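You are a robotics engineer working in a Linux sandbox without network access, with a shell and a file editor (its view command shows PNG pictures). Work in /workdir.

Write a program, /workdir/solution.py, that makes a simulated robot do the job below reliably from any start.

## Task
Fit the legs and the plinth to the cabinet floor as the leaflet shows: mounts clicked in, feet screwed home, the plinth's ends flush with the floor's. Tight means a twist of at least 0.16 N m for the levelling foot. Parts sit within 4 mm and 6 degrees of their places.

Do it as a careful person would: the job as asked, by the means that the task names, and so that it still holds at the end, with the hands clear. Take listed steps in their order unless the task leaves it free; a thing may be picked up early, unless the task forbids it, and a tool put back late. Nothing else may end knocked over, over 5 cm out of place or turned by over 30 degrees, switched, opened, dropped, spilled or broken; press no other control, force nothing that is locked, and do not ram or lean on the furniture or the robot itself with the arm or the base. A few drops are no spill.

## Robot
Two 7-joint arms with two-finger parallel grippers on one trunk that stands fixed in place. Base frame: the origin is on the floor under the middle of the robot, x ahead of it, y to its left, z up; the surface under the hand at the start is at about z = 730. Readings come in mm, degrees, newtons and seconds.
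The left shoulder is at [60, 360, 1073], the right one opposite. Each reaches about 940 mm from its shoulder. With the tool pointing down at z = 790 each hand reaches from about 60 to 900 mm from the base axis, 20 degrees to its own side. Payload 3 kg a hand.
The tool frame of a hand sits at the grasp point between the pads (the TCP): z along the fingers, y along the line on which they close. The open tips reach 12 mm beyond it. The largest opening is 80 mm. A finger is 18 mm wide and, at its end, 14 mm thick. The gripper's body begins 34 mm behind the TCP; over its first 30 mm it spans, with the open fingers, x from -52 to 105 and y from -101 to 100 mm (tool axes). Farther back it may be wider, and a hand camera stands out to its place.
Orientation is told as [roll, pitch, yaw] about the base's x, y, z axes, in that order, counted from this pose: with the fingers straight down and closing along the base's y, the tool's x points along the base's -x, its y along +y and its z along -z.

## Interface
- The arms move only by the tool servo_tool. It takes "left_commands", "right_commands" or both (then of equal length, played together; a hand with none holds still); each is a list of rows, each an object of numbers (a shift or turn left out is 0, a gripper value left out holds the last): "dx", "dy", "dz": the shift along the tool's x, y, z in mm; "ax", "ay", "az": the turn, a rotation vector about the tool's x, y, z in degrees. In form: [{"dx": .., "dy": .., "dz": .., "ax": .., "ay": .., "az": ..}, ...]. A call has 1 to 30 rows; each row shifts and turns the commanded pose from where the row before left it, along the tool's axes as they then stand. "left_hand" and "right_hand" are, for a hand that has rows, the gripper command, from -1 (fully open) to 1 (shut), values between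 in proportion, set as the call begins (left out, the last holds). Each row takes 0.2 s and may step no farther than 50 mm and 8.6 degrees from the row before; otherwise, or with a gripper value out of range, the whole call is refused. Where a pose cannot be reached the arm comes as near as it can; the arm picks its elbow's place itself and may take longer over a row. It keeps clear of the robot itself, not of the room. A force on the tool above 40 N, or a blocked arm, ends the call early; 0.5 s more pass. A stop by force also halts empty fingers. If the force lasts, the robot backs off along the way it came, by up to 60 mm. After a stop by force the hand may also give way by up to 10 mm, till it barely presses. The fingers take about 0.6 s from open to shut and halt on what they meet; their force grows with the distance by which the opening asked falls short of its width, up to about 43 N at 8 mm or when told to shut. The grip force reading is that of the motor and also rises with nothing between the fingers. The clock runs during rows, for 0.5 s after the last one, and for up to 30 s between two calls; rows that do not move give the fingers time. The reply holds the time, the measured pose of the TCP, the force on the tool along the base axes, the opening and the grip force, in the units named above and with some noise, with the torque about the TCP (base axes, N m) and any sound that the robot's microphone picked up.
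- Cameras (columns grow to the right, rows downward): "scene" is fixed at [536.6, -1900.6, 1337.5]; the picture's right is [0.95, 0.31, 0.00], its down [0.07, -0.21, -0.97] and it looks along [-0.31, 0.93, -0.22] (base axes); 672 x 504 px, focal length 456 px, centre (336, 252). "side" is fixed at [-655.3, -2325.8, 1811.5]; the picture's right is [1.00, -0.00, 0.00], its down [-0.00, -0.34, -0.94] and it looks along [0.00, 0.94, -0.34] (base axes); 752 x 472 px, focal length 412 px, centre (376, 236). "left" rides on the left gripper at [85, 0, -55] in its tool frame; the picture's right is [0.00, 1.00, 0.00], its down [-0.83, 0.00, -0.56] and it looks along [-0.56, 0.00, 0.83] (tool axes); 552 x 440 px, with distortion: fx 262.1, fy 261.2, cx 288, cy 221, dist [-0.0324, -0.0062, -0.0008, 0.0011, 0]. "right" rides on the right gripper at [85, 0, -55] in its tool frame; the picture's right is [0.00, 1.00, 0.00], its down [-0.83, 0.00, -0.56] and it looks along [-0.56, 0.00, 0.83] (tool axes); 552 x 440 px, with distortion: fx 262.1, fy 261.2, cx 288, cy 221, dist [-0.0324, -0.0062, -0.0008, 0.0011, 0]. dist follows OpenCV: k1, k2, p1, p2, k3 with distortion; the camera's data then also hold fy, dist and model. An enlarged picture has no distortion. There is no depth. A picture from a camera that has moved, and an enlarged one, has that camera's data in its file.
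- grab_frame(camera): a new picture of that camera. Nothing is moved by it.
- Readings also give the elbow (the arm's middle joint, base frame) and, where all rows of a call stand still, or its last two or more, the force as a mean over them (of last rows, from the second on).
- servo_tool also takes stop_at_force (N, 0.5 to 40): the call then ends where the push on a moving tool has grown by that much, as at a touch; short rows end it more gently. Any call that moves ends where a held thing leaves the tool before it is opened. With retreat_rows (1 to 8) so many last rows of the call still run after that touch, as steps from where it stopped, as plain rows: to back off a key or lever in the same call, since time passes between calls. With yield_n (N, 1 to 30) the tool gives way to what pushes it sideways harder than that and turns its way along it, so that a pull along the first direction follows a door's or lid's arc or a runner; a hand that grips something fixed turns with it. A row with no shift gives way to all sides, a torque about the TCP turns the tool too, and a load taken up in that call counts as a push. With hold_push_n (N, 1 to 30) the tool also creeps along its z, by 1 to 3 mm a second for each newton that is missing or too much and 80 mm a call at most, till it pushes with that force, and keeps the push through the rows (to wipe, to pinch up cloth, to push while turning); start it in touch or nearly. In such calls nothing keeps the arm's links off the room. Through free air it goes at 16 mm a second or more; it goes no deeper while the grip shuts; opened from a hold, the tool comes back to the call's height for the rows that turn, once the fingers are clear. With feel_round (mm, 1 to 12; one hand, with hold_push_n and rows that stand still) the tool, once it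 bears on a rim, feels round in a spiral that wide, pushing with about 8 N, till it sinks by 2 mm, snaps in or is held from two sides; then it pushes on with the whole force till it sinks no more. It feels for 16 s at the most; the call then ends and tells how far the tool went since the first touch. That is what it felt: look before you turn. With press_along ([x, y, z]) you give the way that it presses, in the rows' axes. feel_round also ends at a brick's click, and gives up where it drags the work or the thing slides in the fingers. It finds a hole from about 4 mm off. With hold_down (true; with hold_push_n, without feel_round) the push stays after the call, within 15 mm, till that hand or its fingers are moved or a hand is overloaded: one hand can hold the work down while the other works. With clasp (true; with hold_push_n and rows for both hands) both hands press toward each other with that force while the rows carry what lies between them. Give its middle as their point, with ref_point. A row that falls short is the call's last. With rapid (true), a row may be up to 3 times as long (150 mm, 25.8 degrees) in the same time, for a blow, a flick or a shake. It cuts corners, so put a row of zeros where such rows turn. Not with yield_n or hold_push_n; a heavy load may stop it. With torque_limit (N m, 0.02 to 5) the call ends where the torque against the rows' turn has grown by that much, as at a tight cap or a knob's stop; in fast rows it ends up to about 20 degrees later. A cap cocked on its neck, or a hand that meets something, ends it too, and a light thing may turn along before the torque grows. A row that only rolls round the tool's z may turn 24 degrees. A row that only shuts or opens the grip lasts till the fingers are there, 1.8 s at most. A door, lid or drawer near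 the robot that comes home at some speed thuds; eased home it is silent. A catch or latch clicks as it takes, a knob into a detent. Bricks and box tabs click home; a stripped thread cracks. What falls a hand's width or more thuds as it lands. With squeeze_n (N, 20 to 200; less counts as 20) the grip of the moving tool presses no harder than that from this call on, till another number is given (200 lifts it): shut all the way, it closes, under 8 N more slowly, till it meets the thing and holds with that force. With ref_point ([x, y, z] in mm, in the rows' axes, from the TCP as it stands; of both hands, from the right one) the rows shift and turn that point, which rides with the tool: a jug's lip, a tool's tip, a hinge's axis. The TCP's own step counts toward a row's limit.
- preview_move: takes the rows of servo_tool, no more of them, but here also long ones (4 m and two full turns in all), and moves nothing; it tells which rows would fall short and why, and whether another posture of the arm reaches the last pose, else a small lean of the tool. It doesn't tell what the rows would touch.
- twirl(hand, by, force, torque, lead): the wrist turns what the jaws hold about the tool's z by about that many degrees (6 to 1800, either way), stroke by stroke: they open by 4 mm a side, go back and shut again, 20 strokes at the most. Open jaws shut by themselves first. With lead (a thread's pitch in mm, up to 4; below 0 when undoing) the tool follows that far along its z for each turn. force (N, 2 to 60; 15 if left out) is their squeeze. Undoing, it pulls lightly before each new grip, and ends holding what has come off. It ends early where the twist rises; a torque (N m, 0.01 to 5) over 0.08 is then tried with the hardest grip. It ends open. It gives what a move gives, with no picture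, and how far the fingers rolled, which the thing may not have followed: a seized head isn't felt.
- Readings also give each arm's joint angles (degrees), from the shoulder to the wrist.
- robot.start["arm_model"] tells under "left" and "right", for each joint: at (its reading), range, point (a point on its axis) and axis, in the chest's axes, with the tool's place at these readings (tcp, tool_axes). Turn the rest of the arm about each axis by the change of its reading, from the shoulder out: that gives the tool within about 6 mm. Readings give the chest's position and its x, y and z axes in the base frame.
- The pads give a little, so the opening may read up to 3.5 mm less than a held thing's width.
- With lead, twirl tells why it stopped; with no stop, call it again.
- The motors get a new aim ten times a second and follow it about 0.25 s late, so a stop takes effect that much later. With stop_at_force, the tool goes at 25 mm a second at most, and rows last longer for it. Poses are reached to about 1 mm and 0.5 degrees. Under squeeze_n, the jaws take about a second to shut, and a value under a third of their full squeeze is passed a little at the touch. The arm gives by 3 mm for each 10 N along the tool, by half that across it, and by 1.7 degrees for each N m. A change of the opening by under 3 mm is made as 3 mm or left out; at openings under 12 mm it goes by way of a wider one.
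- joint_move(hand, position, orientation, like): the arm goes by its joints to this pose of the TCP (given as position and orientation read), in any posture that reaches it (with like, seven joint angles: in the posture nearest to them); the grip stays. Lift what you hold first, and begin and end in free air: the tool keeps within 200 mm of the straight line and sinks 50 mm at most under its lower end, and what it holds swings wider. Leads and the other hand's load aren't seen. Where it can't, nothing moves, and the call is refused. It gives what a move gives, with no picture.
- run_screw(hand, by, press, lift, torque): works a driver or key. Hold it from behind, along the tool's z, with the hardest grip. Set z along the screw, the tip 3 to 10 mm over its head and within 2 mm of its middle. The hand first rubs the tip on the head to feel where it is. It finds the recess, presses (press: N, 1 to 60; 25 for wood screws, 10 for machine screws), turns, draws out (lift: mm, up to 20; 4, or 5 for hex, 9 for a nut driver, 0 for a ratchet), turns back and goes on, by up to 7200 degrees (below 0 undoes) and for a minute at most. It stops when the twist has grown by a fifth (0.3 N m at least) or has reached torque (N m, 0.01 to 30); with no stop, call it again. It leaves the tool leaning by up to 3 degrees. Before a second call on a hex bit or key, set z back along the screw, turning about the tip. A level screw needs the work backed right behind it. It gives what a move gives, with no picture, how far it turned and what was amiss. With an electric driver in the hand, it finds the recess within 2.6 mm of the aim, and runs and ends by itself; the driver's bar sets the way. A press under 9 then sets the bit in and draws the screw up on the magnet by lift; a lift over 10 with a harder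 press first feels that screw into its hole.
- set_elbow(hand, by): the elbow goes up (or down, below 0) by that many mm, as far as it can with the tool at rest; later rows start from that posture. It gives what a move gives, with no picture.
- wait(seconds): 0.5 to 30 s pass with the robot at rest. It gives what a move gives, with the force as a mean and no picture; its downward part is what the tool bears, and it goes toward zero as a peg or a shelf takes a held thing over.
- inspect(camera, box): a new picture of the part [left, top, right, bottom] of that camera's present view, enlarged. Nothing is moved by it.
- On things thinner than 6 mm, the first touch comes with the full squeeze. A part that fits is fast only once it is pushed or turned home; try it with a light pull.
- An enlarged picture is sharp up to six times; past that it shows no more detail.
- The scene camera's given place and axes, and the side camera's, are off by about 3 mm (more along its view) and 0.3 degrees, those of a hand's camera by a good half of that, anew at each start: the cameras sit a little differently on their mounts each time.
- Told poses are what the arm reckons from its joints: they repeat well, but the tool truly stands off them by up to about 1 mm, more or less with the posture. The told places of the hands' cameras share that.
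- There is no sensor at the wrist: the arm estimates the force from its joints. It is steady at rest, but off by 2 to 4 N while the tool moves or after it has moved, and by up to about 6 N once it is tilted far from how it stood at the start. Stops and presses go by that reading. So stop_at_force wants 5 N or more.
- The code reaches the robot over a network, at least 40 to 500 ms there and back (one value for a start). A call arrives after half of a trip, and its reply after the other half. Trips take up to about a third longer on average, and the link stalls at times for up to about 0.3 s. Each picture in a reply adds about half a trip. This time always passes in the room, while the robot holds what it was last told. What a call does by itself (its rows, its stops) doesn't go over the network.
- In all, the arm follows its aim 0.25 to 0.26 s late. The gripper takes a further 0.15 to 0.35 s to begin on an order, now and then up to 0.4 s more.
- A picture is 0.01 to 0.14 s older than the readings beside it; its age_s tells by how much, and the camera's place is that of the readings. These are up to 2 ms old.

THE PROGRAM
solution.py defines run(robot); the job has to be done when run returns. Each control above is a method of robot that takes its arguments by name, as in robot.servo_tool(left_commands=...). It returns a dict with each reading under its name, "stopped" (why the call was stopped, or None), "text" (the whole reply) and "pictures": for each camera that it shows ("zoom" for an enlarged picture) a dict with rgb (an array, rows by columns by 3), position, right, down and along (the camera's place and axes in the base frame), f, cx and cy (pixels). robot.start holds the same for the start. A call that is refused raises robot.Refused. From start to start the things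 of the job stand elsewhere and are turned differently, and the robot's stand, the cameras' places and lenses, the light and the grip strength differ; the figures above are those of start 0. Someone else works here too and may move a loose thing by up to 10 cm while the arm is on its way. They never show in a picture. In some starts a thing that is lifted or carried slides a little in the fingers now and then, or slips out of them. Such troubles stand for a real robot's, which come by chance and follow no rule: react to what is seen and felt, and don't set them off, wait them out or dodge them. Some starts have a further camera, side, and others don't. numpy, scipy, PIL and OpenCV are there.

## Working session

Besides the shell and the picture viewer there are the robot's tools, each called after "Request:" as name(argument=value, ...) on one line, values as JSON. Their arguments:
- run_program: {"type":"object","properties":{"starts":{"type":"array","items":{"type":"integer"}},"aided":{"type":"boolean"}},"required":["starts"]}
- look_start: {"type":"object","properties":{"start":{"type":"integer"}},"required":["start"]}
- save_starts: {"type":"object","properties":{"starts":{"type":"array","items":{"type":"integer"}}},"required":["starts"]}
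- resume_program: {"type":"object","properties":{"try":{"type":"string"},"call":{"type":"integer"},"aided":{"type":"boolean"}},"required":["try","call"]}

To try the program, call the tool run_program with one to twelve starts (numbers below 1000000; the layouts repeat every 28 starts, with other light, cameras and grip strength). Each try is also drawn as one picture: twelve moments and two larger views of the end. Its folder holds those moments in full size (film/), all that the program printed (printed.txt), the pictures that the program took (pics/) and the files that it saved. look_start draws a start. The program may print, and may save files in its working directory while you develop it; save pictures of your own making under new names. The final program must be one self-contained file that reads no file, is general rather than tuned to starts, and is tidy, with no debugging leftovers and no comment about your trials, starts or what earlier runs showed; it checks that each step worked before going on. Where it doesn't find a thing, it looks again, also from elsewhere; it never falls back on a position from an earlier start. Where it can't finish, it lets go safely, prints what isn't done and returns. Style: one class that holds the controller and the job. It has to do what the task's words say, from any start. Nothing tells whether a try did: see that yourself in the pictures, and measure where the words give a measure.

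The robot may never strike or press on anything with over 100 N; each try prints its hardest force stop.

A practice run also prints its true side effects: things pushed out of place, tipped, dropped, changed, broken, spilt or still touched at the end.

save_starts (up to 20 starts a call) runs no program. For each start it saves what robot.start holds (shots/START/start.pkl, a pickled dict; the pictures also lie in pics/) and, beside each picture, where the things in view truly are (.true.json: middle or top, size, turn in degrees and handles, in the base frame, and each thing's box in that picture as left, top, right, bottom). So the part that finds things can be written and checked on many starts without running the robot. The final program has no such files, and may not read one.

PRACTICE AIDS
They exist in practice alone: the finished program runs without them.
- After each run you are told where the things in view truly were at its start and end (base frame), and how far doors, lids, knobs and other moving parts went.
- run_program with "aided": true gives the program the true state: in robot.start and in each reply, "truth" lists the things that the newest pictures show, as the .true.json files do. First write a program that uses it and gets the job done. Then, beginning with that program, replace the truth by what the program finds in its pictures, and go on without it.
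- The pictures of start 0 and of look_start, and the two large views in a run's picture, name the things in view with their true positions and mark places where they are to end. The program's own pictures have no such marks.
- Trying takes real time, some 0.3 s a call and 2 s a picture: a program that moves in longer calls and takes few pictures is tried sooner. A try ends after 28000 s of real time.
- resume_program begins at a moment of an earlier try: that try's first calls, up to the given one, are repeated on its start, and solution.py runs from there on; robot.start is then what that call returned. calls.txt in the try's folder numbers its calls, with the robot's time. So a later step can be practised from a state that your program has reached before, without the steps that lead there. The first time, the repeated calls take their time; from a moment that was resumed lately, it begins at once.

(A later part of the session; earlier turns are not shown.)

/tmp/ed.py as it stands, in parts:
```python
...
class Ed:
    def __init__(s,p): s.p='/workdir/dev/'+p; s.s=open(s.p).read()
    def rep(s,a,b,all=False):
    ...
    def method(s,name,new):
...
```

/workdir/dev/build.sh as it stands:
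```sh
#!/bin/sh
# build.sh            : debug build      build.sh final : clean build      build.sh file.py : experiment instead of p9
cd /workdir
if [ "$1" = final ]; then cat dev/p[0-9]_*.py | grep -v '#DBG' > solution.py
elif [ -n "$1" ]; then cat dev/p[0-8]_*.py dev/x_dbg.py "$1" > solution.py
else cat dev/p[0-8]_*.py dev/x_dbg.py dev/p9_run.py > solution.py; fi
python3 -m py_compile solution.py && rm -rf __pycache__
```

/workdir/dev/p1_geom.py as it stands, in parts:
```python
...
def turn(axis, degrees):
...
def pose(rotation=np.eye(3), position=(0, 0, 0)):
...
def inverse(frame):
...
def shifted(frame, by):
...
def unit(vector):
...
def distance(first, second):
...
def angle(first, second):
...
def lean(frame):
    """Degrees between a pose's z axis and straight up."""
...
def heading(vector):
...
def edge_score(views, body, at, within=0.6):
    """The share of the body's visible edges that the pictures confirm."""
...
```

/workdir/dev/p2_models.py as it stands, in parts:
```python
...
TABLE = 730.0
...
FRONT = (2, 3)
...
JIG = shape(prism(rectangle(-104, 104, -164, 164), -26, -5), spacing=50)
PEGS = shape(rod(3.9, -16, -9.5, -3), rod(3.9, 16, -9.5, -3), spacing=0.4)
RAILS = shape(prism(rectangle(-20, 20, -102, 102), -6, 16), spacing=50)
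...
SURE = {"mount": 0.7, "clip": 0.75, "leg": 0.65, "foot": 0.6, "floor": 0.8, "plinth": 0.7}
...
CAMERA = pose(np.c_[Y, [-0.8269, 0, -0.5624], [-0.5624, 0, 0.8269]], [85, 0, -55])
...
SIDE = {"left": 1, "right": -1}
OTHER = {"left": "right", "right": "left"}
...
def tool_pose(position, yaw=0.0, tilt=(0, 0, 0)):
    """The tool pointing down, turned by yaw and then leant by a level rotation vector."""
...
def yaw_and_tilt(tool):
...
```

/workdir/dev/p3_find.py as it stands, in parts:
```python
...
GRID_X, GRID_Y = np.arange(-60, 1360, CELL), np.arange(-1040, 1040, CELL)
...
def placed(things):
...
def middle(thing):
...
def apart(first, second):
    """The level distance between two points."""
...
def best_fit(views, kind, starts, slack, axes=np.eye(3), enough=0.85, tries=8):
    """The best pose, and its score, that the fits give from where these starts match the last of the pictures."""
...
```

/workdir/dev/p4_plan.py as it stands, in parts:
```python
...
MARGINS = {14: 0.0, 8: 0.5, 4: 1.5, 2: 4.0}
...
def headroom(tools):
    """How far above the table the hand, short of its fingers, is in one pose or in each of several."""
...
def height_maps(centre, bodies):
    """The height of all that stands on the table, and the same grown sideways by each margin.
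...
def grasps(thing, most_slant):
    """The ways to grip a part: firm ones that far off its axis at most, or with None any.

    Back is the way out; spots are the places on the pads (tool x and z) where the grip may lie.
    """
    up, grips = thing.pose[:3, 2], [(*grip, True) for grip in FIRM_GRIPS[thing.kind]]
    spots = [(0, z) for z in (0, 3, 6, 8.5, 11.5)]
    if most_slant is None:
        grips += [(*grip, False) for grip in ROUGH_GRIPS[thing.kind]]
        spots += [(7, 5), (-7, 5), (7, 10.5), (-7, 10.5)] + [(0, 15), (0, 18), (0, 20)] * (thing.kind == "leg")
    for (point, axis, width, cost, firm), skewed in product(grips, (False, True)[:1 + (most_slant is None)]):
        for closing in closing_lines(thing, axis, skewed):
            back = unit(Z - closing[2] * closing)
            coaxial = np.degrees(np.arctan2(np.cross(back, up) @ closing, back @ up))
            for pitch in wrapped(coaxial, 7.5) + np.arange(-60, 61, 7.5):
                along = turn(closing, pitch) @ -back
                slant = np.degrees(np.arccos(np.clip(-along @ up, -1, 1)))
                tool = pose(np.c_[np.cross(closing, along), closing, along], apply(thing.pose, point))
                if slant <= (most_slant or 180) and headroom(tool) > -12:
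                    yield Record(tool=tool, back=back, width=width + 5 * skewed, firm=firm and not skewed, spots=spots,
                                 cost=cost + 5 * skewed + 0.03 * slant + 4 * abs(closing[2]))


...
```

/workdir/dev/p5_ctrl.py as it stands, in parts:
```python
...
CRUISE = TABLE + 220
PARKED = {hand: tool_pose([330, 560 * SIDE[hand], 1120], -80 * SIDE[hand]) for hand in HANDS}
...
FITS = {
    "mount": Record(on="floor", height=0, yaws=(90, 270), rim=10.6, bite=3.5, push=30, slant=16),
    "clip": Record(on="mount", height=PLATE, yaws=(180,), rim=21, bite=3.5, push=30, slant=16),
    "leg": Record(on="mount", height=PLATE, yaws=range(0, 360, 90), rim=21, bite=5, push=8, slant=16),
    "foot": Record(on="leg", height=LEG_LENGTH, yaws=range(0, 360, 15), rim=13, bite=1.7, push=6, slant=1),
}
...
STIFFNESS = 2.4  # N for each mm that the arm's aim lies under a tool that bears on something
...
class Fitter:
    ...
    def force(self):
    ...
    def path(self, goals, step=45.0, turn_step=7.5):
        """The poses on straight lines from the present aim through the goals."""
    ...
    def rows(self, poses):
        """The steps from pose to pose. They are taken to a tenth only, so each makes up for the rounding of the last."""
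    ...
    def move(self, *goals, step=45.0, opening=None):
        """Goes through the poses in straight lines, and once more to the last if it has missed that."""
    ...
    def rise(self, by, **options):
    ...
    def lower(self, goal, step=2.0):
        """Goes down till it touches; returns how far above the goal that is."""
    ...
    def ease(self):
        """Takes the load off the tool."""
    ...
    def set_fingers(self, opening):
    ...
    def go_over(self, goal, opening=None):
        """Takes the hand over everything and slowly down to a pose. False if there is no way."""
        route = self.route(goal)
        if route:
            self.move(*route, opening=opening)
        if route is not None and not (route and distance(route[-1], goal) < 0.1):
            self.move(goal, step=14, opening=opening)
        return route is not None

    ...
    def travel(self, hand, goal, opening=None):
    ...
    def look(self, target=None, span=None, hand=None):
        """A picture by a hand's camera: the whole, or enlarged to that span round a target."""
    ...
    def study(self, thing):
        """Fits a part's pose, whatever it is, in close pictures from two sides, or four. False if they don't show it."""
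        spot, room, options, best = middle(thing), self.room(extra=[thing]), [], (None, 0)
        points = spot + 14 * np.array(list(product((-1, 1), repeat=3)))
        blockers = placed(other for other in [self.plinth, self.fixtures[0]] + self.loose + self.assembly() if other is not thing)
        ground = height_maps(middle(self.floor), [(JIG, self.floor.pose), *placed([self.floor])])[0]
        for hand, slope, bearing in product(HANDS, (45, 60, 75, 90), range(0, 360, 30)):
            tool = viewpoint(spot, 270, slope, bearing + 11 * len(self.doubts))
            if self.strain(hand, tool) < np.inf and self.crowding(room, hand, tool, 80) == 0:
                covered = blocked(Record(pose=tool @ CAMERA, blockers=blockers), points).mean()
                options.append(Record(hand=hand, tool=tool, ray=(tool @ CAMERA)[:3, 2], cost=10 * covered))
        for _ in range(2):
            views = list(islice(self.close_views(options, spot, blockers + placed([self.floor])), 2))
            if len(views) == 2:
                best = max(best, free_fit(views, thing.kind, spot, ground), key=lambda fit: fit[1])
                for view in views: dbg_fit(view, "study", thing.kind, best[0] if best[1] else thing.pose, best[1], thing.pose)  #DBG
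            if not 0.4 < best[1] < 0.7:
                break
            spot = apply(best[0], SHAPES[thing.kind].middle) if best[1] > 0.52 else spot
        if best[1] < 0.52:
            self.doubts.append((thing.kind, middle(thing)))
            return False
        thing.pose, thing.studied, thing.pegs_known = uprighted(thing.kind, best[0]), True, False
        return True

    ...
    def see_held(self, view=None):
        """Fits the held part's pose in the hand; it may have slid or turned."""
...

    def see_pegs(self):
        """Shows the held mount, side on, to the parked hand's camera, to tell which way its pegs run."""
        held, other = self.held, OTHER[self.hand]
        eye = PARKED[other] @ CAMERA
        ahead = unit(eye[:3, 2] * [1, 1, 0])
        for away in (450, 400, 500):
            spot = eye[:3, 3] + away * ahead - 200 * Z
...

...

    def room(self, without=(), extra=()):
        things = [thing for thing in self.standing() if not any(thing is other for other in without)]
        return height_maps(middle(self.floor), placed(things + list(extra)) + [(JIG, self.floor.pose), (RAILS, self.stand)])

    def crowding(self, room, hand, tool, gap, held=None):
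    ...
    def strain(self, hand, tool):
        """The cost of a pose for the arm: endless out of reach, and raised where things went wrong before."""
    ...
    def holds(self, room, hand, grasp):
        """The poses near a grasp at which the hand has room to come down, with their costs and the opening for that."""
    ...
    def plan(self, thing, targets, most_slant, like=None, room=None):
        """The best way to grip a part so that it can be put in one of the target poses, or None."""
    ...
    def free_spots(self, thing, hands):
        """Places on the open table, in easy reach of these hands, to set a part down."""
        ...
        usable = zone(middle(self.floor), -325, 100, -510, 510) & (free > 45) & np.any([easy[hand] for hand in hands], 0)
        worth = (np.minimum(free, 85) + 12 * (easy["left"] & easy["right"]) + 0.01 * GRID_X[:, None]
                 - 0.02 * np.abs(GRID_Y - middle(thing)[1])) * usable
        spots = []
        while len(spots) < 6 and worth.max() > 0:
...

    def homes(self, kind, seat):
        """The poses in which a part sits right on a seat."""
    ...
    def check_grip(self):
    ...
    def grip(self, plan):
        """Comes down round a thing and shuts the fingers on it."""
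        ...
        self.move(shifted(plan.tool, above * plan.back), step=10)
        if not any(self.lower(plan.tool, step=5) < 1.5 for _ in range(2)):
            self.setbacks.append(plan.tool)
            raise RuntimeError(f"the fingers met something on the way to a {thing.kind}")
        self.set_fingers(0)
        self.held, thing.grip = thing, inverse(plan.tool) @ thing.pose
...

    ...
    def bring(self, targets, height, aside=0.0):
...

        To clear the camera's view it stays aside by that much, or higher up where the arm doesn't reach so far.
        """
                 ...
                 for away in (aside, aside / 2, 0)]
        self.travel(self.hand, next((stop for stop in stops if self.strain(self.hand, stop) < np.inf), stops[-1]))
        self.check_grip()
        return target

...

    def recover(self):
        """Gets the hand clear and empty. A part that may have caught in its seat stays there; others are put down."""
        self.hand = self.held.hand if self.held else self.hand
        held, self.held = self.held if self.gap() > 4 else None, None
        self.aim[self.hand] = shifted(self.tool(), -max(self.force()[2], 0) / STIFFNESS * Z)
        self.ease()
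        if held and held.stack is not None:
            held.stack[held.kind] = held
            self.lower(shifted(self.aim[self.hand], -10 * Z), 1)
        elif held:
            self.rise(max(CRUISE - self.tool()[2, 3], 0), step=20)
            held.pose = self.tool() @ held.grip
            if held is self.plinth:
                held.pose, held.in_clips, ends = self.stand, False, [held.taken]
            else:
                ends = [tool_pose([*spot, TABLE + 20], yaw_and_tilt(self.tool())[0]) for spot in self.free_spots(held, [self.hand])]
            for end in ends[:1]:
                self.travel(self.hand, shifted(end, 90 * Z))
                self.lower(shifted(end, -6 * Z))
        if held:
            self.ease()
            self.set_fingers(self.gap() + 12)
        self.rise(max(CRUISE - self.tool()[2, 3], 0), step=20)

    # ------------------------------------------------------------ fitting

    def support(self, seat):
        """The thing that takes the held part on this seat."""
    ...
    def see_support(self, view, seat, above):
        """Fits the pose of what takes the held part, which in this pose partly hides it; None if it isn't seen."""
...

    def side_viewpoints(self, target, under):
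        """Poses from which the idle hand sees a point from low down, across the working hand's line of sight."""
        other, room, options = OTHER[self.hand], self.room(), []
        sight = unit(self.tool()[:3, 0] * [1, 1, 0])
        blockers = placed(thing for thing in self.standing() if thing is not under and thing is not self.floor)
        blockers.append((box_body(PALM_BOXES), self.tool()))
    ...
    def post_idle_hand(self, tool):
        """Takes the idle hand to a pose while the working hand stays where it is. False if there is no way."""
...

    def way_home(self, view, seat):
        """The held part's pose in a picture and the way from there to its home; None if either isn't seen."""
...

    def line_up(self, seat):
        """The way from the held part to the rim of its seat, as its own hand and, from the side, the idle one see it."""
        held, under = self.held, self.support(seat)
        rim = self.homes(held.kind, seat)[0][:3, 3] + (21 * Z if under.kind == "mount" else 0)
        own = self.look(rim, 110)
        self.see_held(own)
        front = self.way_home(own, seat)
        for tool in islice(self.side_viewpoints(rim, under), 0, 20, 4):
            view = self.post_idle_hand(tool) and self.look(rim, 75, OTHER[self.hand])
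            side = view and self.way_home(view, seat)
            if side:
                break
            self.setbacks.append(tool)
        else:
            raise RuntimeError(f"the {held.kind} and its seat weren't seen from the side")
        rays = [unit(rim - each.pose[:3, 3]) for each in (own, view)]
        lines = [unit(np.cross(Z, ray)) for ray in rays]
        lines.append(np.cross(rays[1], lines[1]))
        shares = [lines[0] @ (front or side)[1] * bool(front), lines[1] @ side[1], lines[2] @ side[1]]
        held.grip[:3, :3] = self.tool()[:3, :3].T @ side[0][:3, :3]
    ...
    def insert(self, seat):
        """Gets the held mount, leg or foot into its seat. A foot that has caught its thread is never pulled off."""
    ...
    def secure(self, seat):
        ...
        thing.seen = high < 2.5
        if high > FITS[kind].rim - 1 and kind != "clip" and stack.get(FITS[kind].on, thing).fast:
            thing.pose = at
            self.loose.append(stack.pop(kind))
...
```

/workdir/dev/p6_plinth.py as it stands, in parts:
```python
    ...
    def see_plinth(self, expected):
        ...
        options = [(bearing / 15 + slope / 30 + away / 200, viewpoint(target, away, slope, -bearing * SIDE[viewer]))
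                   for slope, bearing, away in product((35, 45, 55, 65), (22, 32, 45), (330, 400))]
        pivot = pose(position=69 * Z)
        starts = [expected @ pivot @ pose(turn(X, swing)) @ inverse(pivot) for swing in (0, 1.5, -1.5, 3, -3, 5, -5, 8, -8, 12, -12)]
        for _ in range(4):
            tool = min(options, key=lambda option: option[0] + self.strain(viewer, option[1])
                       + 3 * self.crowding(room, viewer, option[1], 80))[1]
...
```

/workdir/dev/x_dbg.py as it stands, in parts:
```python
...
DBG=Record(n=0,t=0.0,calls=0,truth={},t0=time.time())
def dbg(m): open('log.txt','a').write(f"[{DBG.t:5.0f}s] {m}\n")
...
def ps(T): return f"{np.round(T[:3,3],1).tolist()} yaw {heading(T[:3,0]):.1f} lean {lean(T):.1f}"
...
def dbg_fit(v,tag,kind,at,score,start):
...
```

```bash
cd /workdir && cat > /tmp/ed1.py <<'E'
import sys; sys.path.insert(0,'/workdir/dev')
from ed import Ed
e=Ed('p5_ctrl.py')
e.method('route','''
    def load(self):
        """What the working hand holds."""
        return self.held if self.held and self.held.hand == self.hand else None

    def route(self, goal):
        """The corners of a free way up, over everything and on to above a pose, or None. A load is kept low."""
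        hand, start, held = self.hand, self.aim[self.hand], self.load()
        if distance(start, goal) < 25 and angle(start, goal) < 20:
            return []
        room, gap = self.floor and self.room(), held.width + 10 if held else 80
        low = [(height, None) for height in np.arange(TABLE + 60, CRUISE, 20) if held]
        for height, depth in low + list(product((CRUISE, CRUISE + 110), (None, 470))):
            route = [shifted(end, max(height - end[2, 3], 0) * Z) for end in (start, goal)]
            if depth:
                route[1:1] = [tool_pose([depth, *end[1:3, 3]], yaw_and_tilt(end)[0]) for end in route]
            poses = self.path(route, 20)[len(self.path(route[:1], 20)) - (height < CRUISE):]
            poses = [shifted(tool, -18 * Z * (height < CRUISE)) for tool in poses]
            if room and any(self.crowding(room, hand, tool, gap, held) > MARGINS[8] for tool in poses):
                continue
            text = self.robot.preview_move(**self.rows(self.path(route + [goal], 150, 25)[:31]))["text"]
            if "short" not in text:
                if held: dbg(f"  carry {held.kind} z {route[0][2, 3]:.0f} {route[-1][2, 3]:.0f} over {apart(start[:3, 3], goal[:3, 3]):.0f}")  #DBG
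                return route
            dbg(f"  route {ps(goal)} {text[:300]}")  #DBG
        self.setbacks.append(goal)
        return None
''')
e.rep("            self.move(*route, opening=opening)\n","            self.move(*route, step=30 if self.load() else 45, opening=opening)\n")
e.method('see_pegs','''
    def showings(self):
        """Poses, the lowest first, in which the parked hand's camera sees the held mount side on."""
        held, other, room = self.held, OTHER[self.hand], self.room()
        eye, ahead = (PARKED[other] @ CAMERA)[:3, 3], turn(Z, -70 * SIDE[other]) @ X
        for height, away in product((85, 125, 180, 260), (560, 490, 630)):
            spot = np.r_[(eye + away * ahead)[:2], TABLE + height]
            tipped = turn(np.cross(ahead, Z), 4 - heading([away, eye[2] - spot[2]]))
            tools = [pose(tipped @ turn(Z, heading(ahead) + spin), spot) @ inverse(held.grip) for spin in range(0, 360, 90)]
            tools = [tool for tool in tools if self.strain(self.hand, tool) < 4
                     and self.crowding(room, self.hand, shifted(tool, -6 * Z), held.width + 10, held) == 0]
            if tools:
                yield min(tools, key=lambda tool: self.strain(self.hand, tool) + 0.01 * angle(tool, self.tool()))

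    def see_pegs(self):
        """Tells which way the held mount's pegs run, which its own hand's camera can't see."""
        held = self.held
        for tool in islice(self.showings(), 5):
            if not self.go_over(tool):
                continue
            self.check_grip()
            expected = self.tool() @ held.grip
            view = self.look(expected[:3, 3], 100, OTHER[self.hand])
            starts = [expected @ pose(turn(Z, spin)) for spin in (0, 90)]
            at, score = best_fit([view], "mount", starts, [3, 3, 3, 5, 5, 5], enough=0.75)
            at = at if angle(at, expected) < 45 else at @ pose(turn(Z, -90))
            along, across = (edge_score([view], PEGS, at @ pose(turn(Z, spin))) for spin in (0, 90))
            dbg_fit(view, f"pegs {along:.2f} {across:.2f}", "mount", at @ pose(turn(Z, 90 * (across > along))), score, expected)  #DBG
            if abs(along - across) > 0.25 and max(along, across) > 0.45:
                held.grip, held.pegs_known = held.grip @ pose(turn(Z, 90 * (across > along))), True
                return
        raise RuntimeError("the mount's pegs weren't seen")
''')
e.rep('''        worth = (np.minimum(free, 85) + 12 * (easy["left"] & easy["right"]) + 0.01 * GRID_X[:, None]
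                 - 0.02 * np.abs(GRID_Y - middle(thing)[1])) * usable
''','''        worth = (np.minimum(free, 85) + 12 * (easy["left"] & easy["right"]) - 0.02 * np.abs(GRID_Y - middle(thing)[1])
                 + 0.25 * np.minimum(GRID_X[:, None] - middle(self.floor)[0] + 325, 120)) * usable
''')
e.rep('''        if not any(self.lower(plan.tool, step=5) < 1.5 for _ in range(2)):
            self.setbacks.append(plan.tool)
            raise RuntimeError(f"the fingers met something on the way to a {thing.kind}")
''','''        if self.lower(plan.tool, step=5) > 1.5:
            if self.lower(plan.tool, step=5) > 5:
                self.setbacks.append(plan.tool)
                raise RuntimeError(f"the fingers met something on the way to a {thing.kind}")
            self.ease()
''')
e.rep("To clear the camera's view it stays aside by that much, or higher up where the arm doesn't reach so far.",
      "To clear the camera's view it stays aside by that much, or higher up where there is no room or reach for that.")
e.rep('''        self.travel(self.hand, next((stop for stop in stops if self.strain(self.hand, stop) < np.inf), stops[-1]))
''','''        free = [stop for stop in stops if self.strain(self.hand, stop) < np.inf
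                and self.crowding(room, self.hand, shifted(stop, -12 * Z), held.width + 10, held) <= MARGINS[4]]
        self.travel(self.hand, (free + stops[-1:])[0])
''')
e.method('recover','''
    def recover(self):
        """Gets the hand clear and empty. A part that may have caught in its seat stays there; others are put down."""
        self.hand = self.held.hand if self.held else self.hand
        self.aim[self.hand] = shifted(self.tool(), -max(self.force()[2], 0) / STIFFNESS * Z)
        self.ease()
        held = self.held = self.held if self.gap() > 4 else None
        if held and held.stack is not None:
            held.stack[held.kind] = held
            self.lower(shifted(self.aim[self.hand], -10 * Z), 1)
        elif held:
            self.rise(30, step=10)
            held.pose = self.tool() @ held.grip
            if held is self.plinth:
                held.pose, held.in_clips, ends = self.stand, False, [held.taken]
            else:
                ends = [tool_pose([*spot, TABLE + 20], yaw_and_tilt(self.tool())[0]) for spot in self.free_spots(held, [self.hand])]
            for end in ends:
                if self.go_over(shifted(end, 80 * Z)):
                    self.lower(shifted(end, -6 * Z))
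                    break
        if held:
            self.ease()
            self.set_fingers(self.gap() + 12)
        self.held = None
        self.rise(max(CRUISE - self.tool()[2, 3], 0), step=20)
''')
e.rep('''        if high > FITS[kind].rim - 1 and kind != "clip" and stack.get(FITS[kind].on, thing).fast:
''','''        may_have_caught = kind == "clip" or kind == "foot" and thing.tries < 3
        if high > FITS[kind].rim - 1 and not may_have_caught and stack.get(FITS[kind].on, thing).fast:
''')
e.rep("ground = height_maps(middle(self.floor), [(JIG, self.floor.pose), *placed([self.floor])])[0]",
      "ground = height_maps(middle(self.floor), self.holders() + placed([self.floor, self.plinth]))[0]")
e.rep('''        return height_maps(middle(self.floor), placed(things + list(extra)) + [(JIG, self.floor.pose), (RAILS, self.stand)])
''','''        return height_maps(middle(self.floor), placed(things + list(extra)) + self.holders())
''')
e.rep('''    def room(self, without=(), extra=()):''','''    def holders(self):
        return [(JIG, self.floor.pose), (RAILS, self.stand)]

    def room(self, without=(), extra=()):''')
e.rep('''        if best[1] < 0.52:
''','''        if best[1] < (0.58 if thing.kind == "foot" else 0.52):
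''')
# two side views when the own camera doesn't see the seat
e.rep('''    def side_viewpoints(self, target, under):
        """Poses from which the idle hand sees a point from low down, across the working hand's line of sight."""
        other, room, options = OTHER[self.hand], self.room(), []
        sight = unit(self.tool()[:3, 0] * [1, 1, 0])
''','''    def side_viewpoints(self, target, under, ray):
        """Poses from which the idle hand sees a point from low down, across another line of sight."""
        other, room, options, sight = OTHER[self.hand], self.room(), [], unit(ray * [1, 1, 0])
''')
e.method('way_home','''
    def way_home(self, view, seat, rim):
        """The held part's pose in a picture, the way from there to its home and the ray of the look; None if unseen."""
        held, tool = self.held, self.tool()
        starts = [tool @ pose(turn(Y, swing)) @ held.grip for swing in (0, 3, -3)]
        part, score = best_fit([view], held.kind, starts, [0.05, 5, 0.05, 2.5, 2.5, 2.5], tool[:3, :3])
        dbg_fit(view, "line", held.kind, part, score, tool @ held.grip)  #DBG
        at = self.see_support(view, seat, part) if score > SURE[held.kind] - 0.12 else None
        if at is None:
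            return None
        home, ray = at @ inverse(self.support(seat).pose) @ self.homes(held.kind, seat)[0], unit(rim - view.pose[:3, 3])
        return Record(part=part, way=(home - part)[:3, 3], ray=ray, across=unit(np.cross(Z, ray)))

    def from_side(self, seat, rim, ray):
        """The way home as the idle hand sees it across another line of sight, or None."""
        for tool in islice(self.side_viewpoints(rim, self.support(seat), ray), 0, 20, 4):
            seen = self.post_idle_hand(tool) and self.way_home(self.look(rim, 75, OTHER[self.hand]), seat, rim)
            if seen:
                return seen
            self.setbacks.append(tool)
        return None
''')
e.method('line_up','''
    def line_up(self, seat):
        """The way from the held part to the rim of its seat, by two looks that cross."""
        held = self.held
        rim = self.homes(held.kind, seat)[0][:3, 3] + (21 * Z if FITS[held.kind].on == "mount" else 0)
        own = self.look(rim, 110)
        self.see_held(own)
        front, side = self.way_home(own, seat, rim), self.from_side(seat, rim, own.pose[:3, 2])
        if not side:
            raise RuntimeError(f"the {held.kind} and its seat weren't seen from the side")
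        if not front: dbg("second side")  #DBG
        front = front or self.from_side(seat, rim, side.ray) or Record(way=0 * X, across=np.cross(side.across, Z))
        lines = [front.across, side.across, np.cross(side.ray, side.across)]
        shares = [line @ seen.way for line, seen in zip(lines, (front, side, side))]
        held.grip[:3, :3] = self.tool()[:3, :3].T @ side.part[:3, :3]
        way = np.linalg.solve(lines, shares) + FITS[held.kind].rim * Z
        dbg(f"way {np.round(way, 2).tolist()} {'' if front.way.any() else 'NO FRONT'} lean {lean(side.part):.1f}")  #DBG
        return way
''')
p=Ed('p4_plan.py')
p.rep('''                if slant <= (most_slant or 180) and headroom(tool) > -12:
''','''                hides_seat = bool(most_slant) and thing.kind == "clip" and tool[:3, 0] @ thing.pose[:3, 0] > 0
                if slant <= (most_slant or 180) and headroom(tool) > -12:
''')
p.rep("cost=cost + 5 * skewed + 0.03 * slant + 4 * abs(closing[2]))","cost=cost + 5 * skewed + 5 * hides_seat + 0.03 * slant + 4 * abs(closing[2]))")
q=Ed('p6_plinth.py')
q.rep("(22, 32, 45), (330, 400))]","(22, 32, 45, 58), (330, 400))]")
q.rep("        for _ in range(4):\n            tool = min(options","        for _ in range(12):\n            tool = min(options")
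E
python3 /tmp/ed1.py && dev/build.sh && grep -n "def lower" -A8 dev/p5_ctrl.py | head -12
```

```text
132:    def lower(self, goal, step=2.0):
133-        """Goes down till it touches; returns how far above the goal that is."""
134-        step = max(step, distance(self.aim[self.hand], goal) / 29)
135-        self.servo(self.path([goal], step), touching=True, stop_at_force=8)
136-        return self.tool()[2, 3] - goal[2, 3]
137-
138-    def bear_down(self, force):
139-        """Loads the tool. The joints give outward under a load, so the aim goes inward as it sinks."""
140-        touch = self.aim[self.hand]
```

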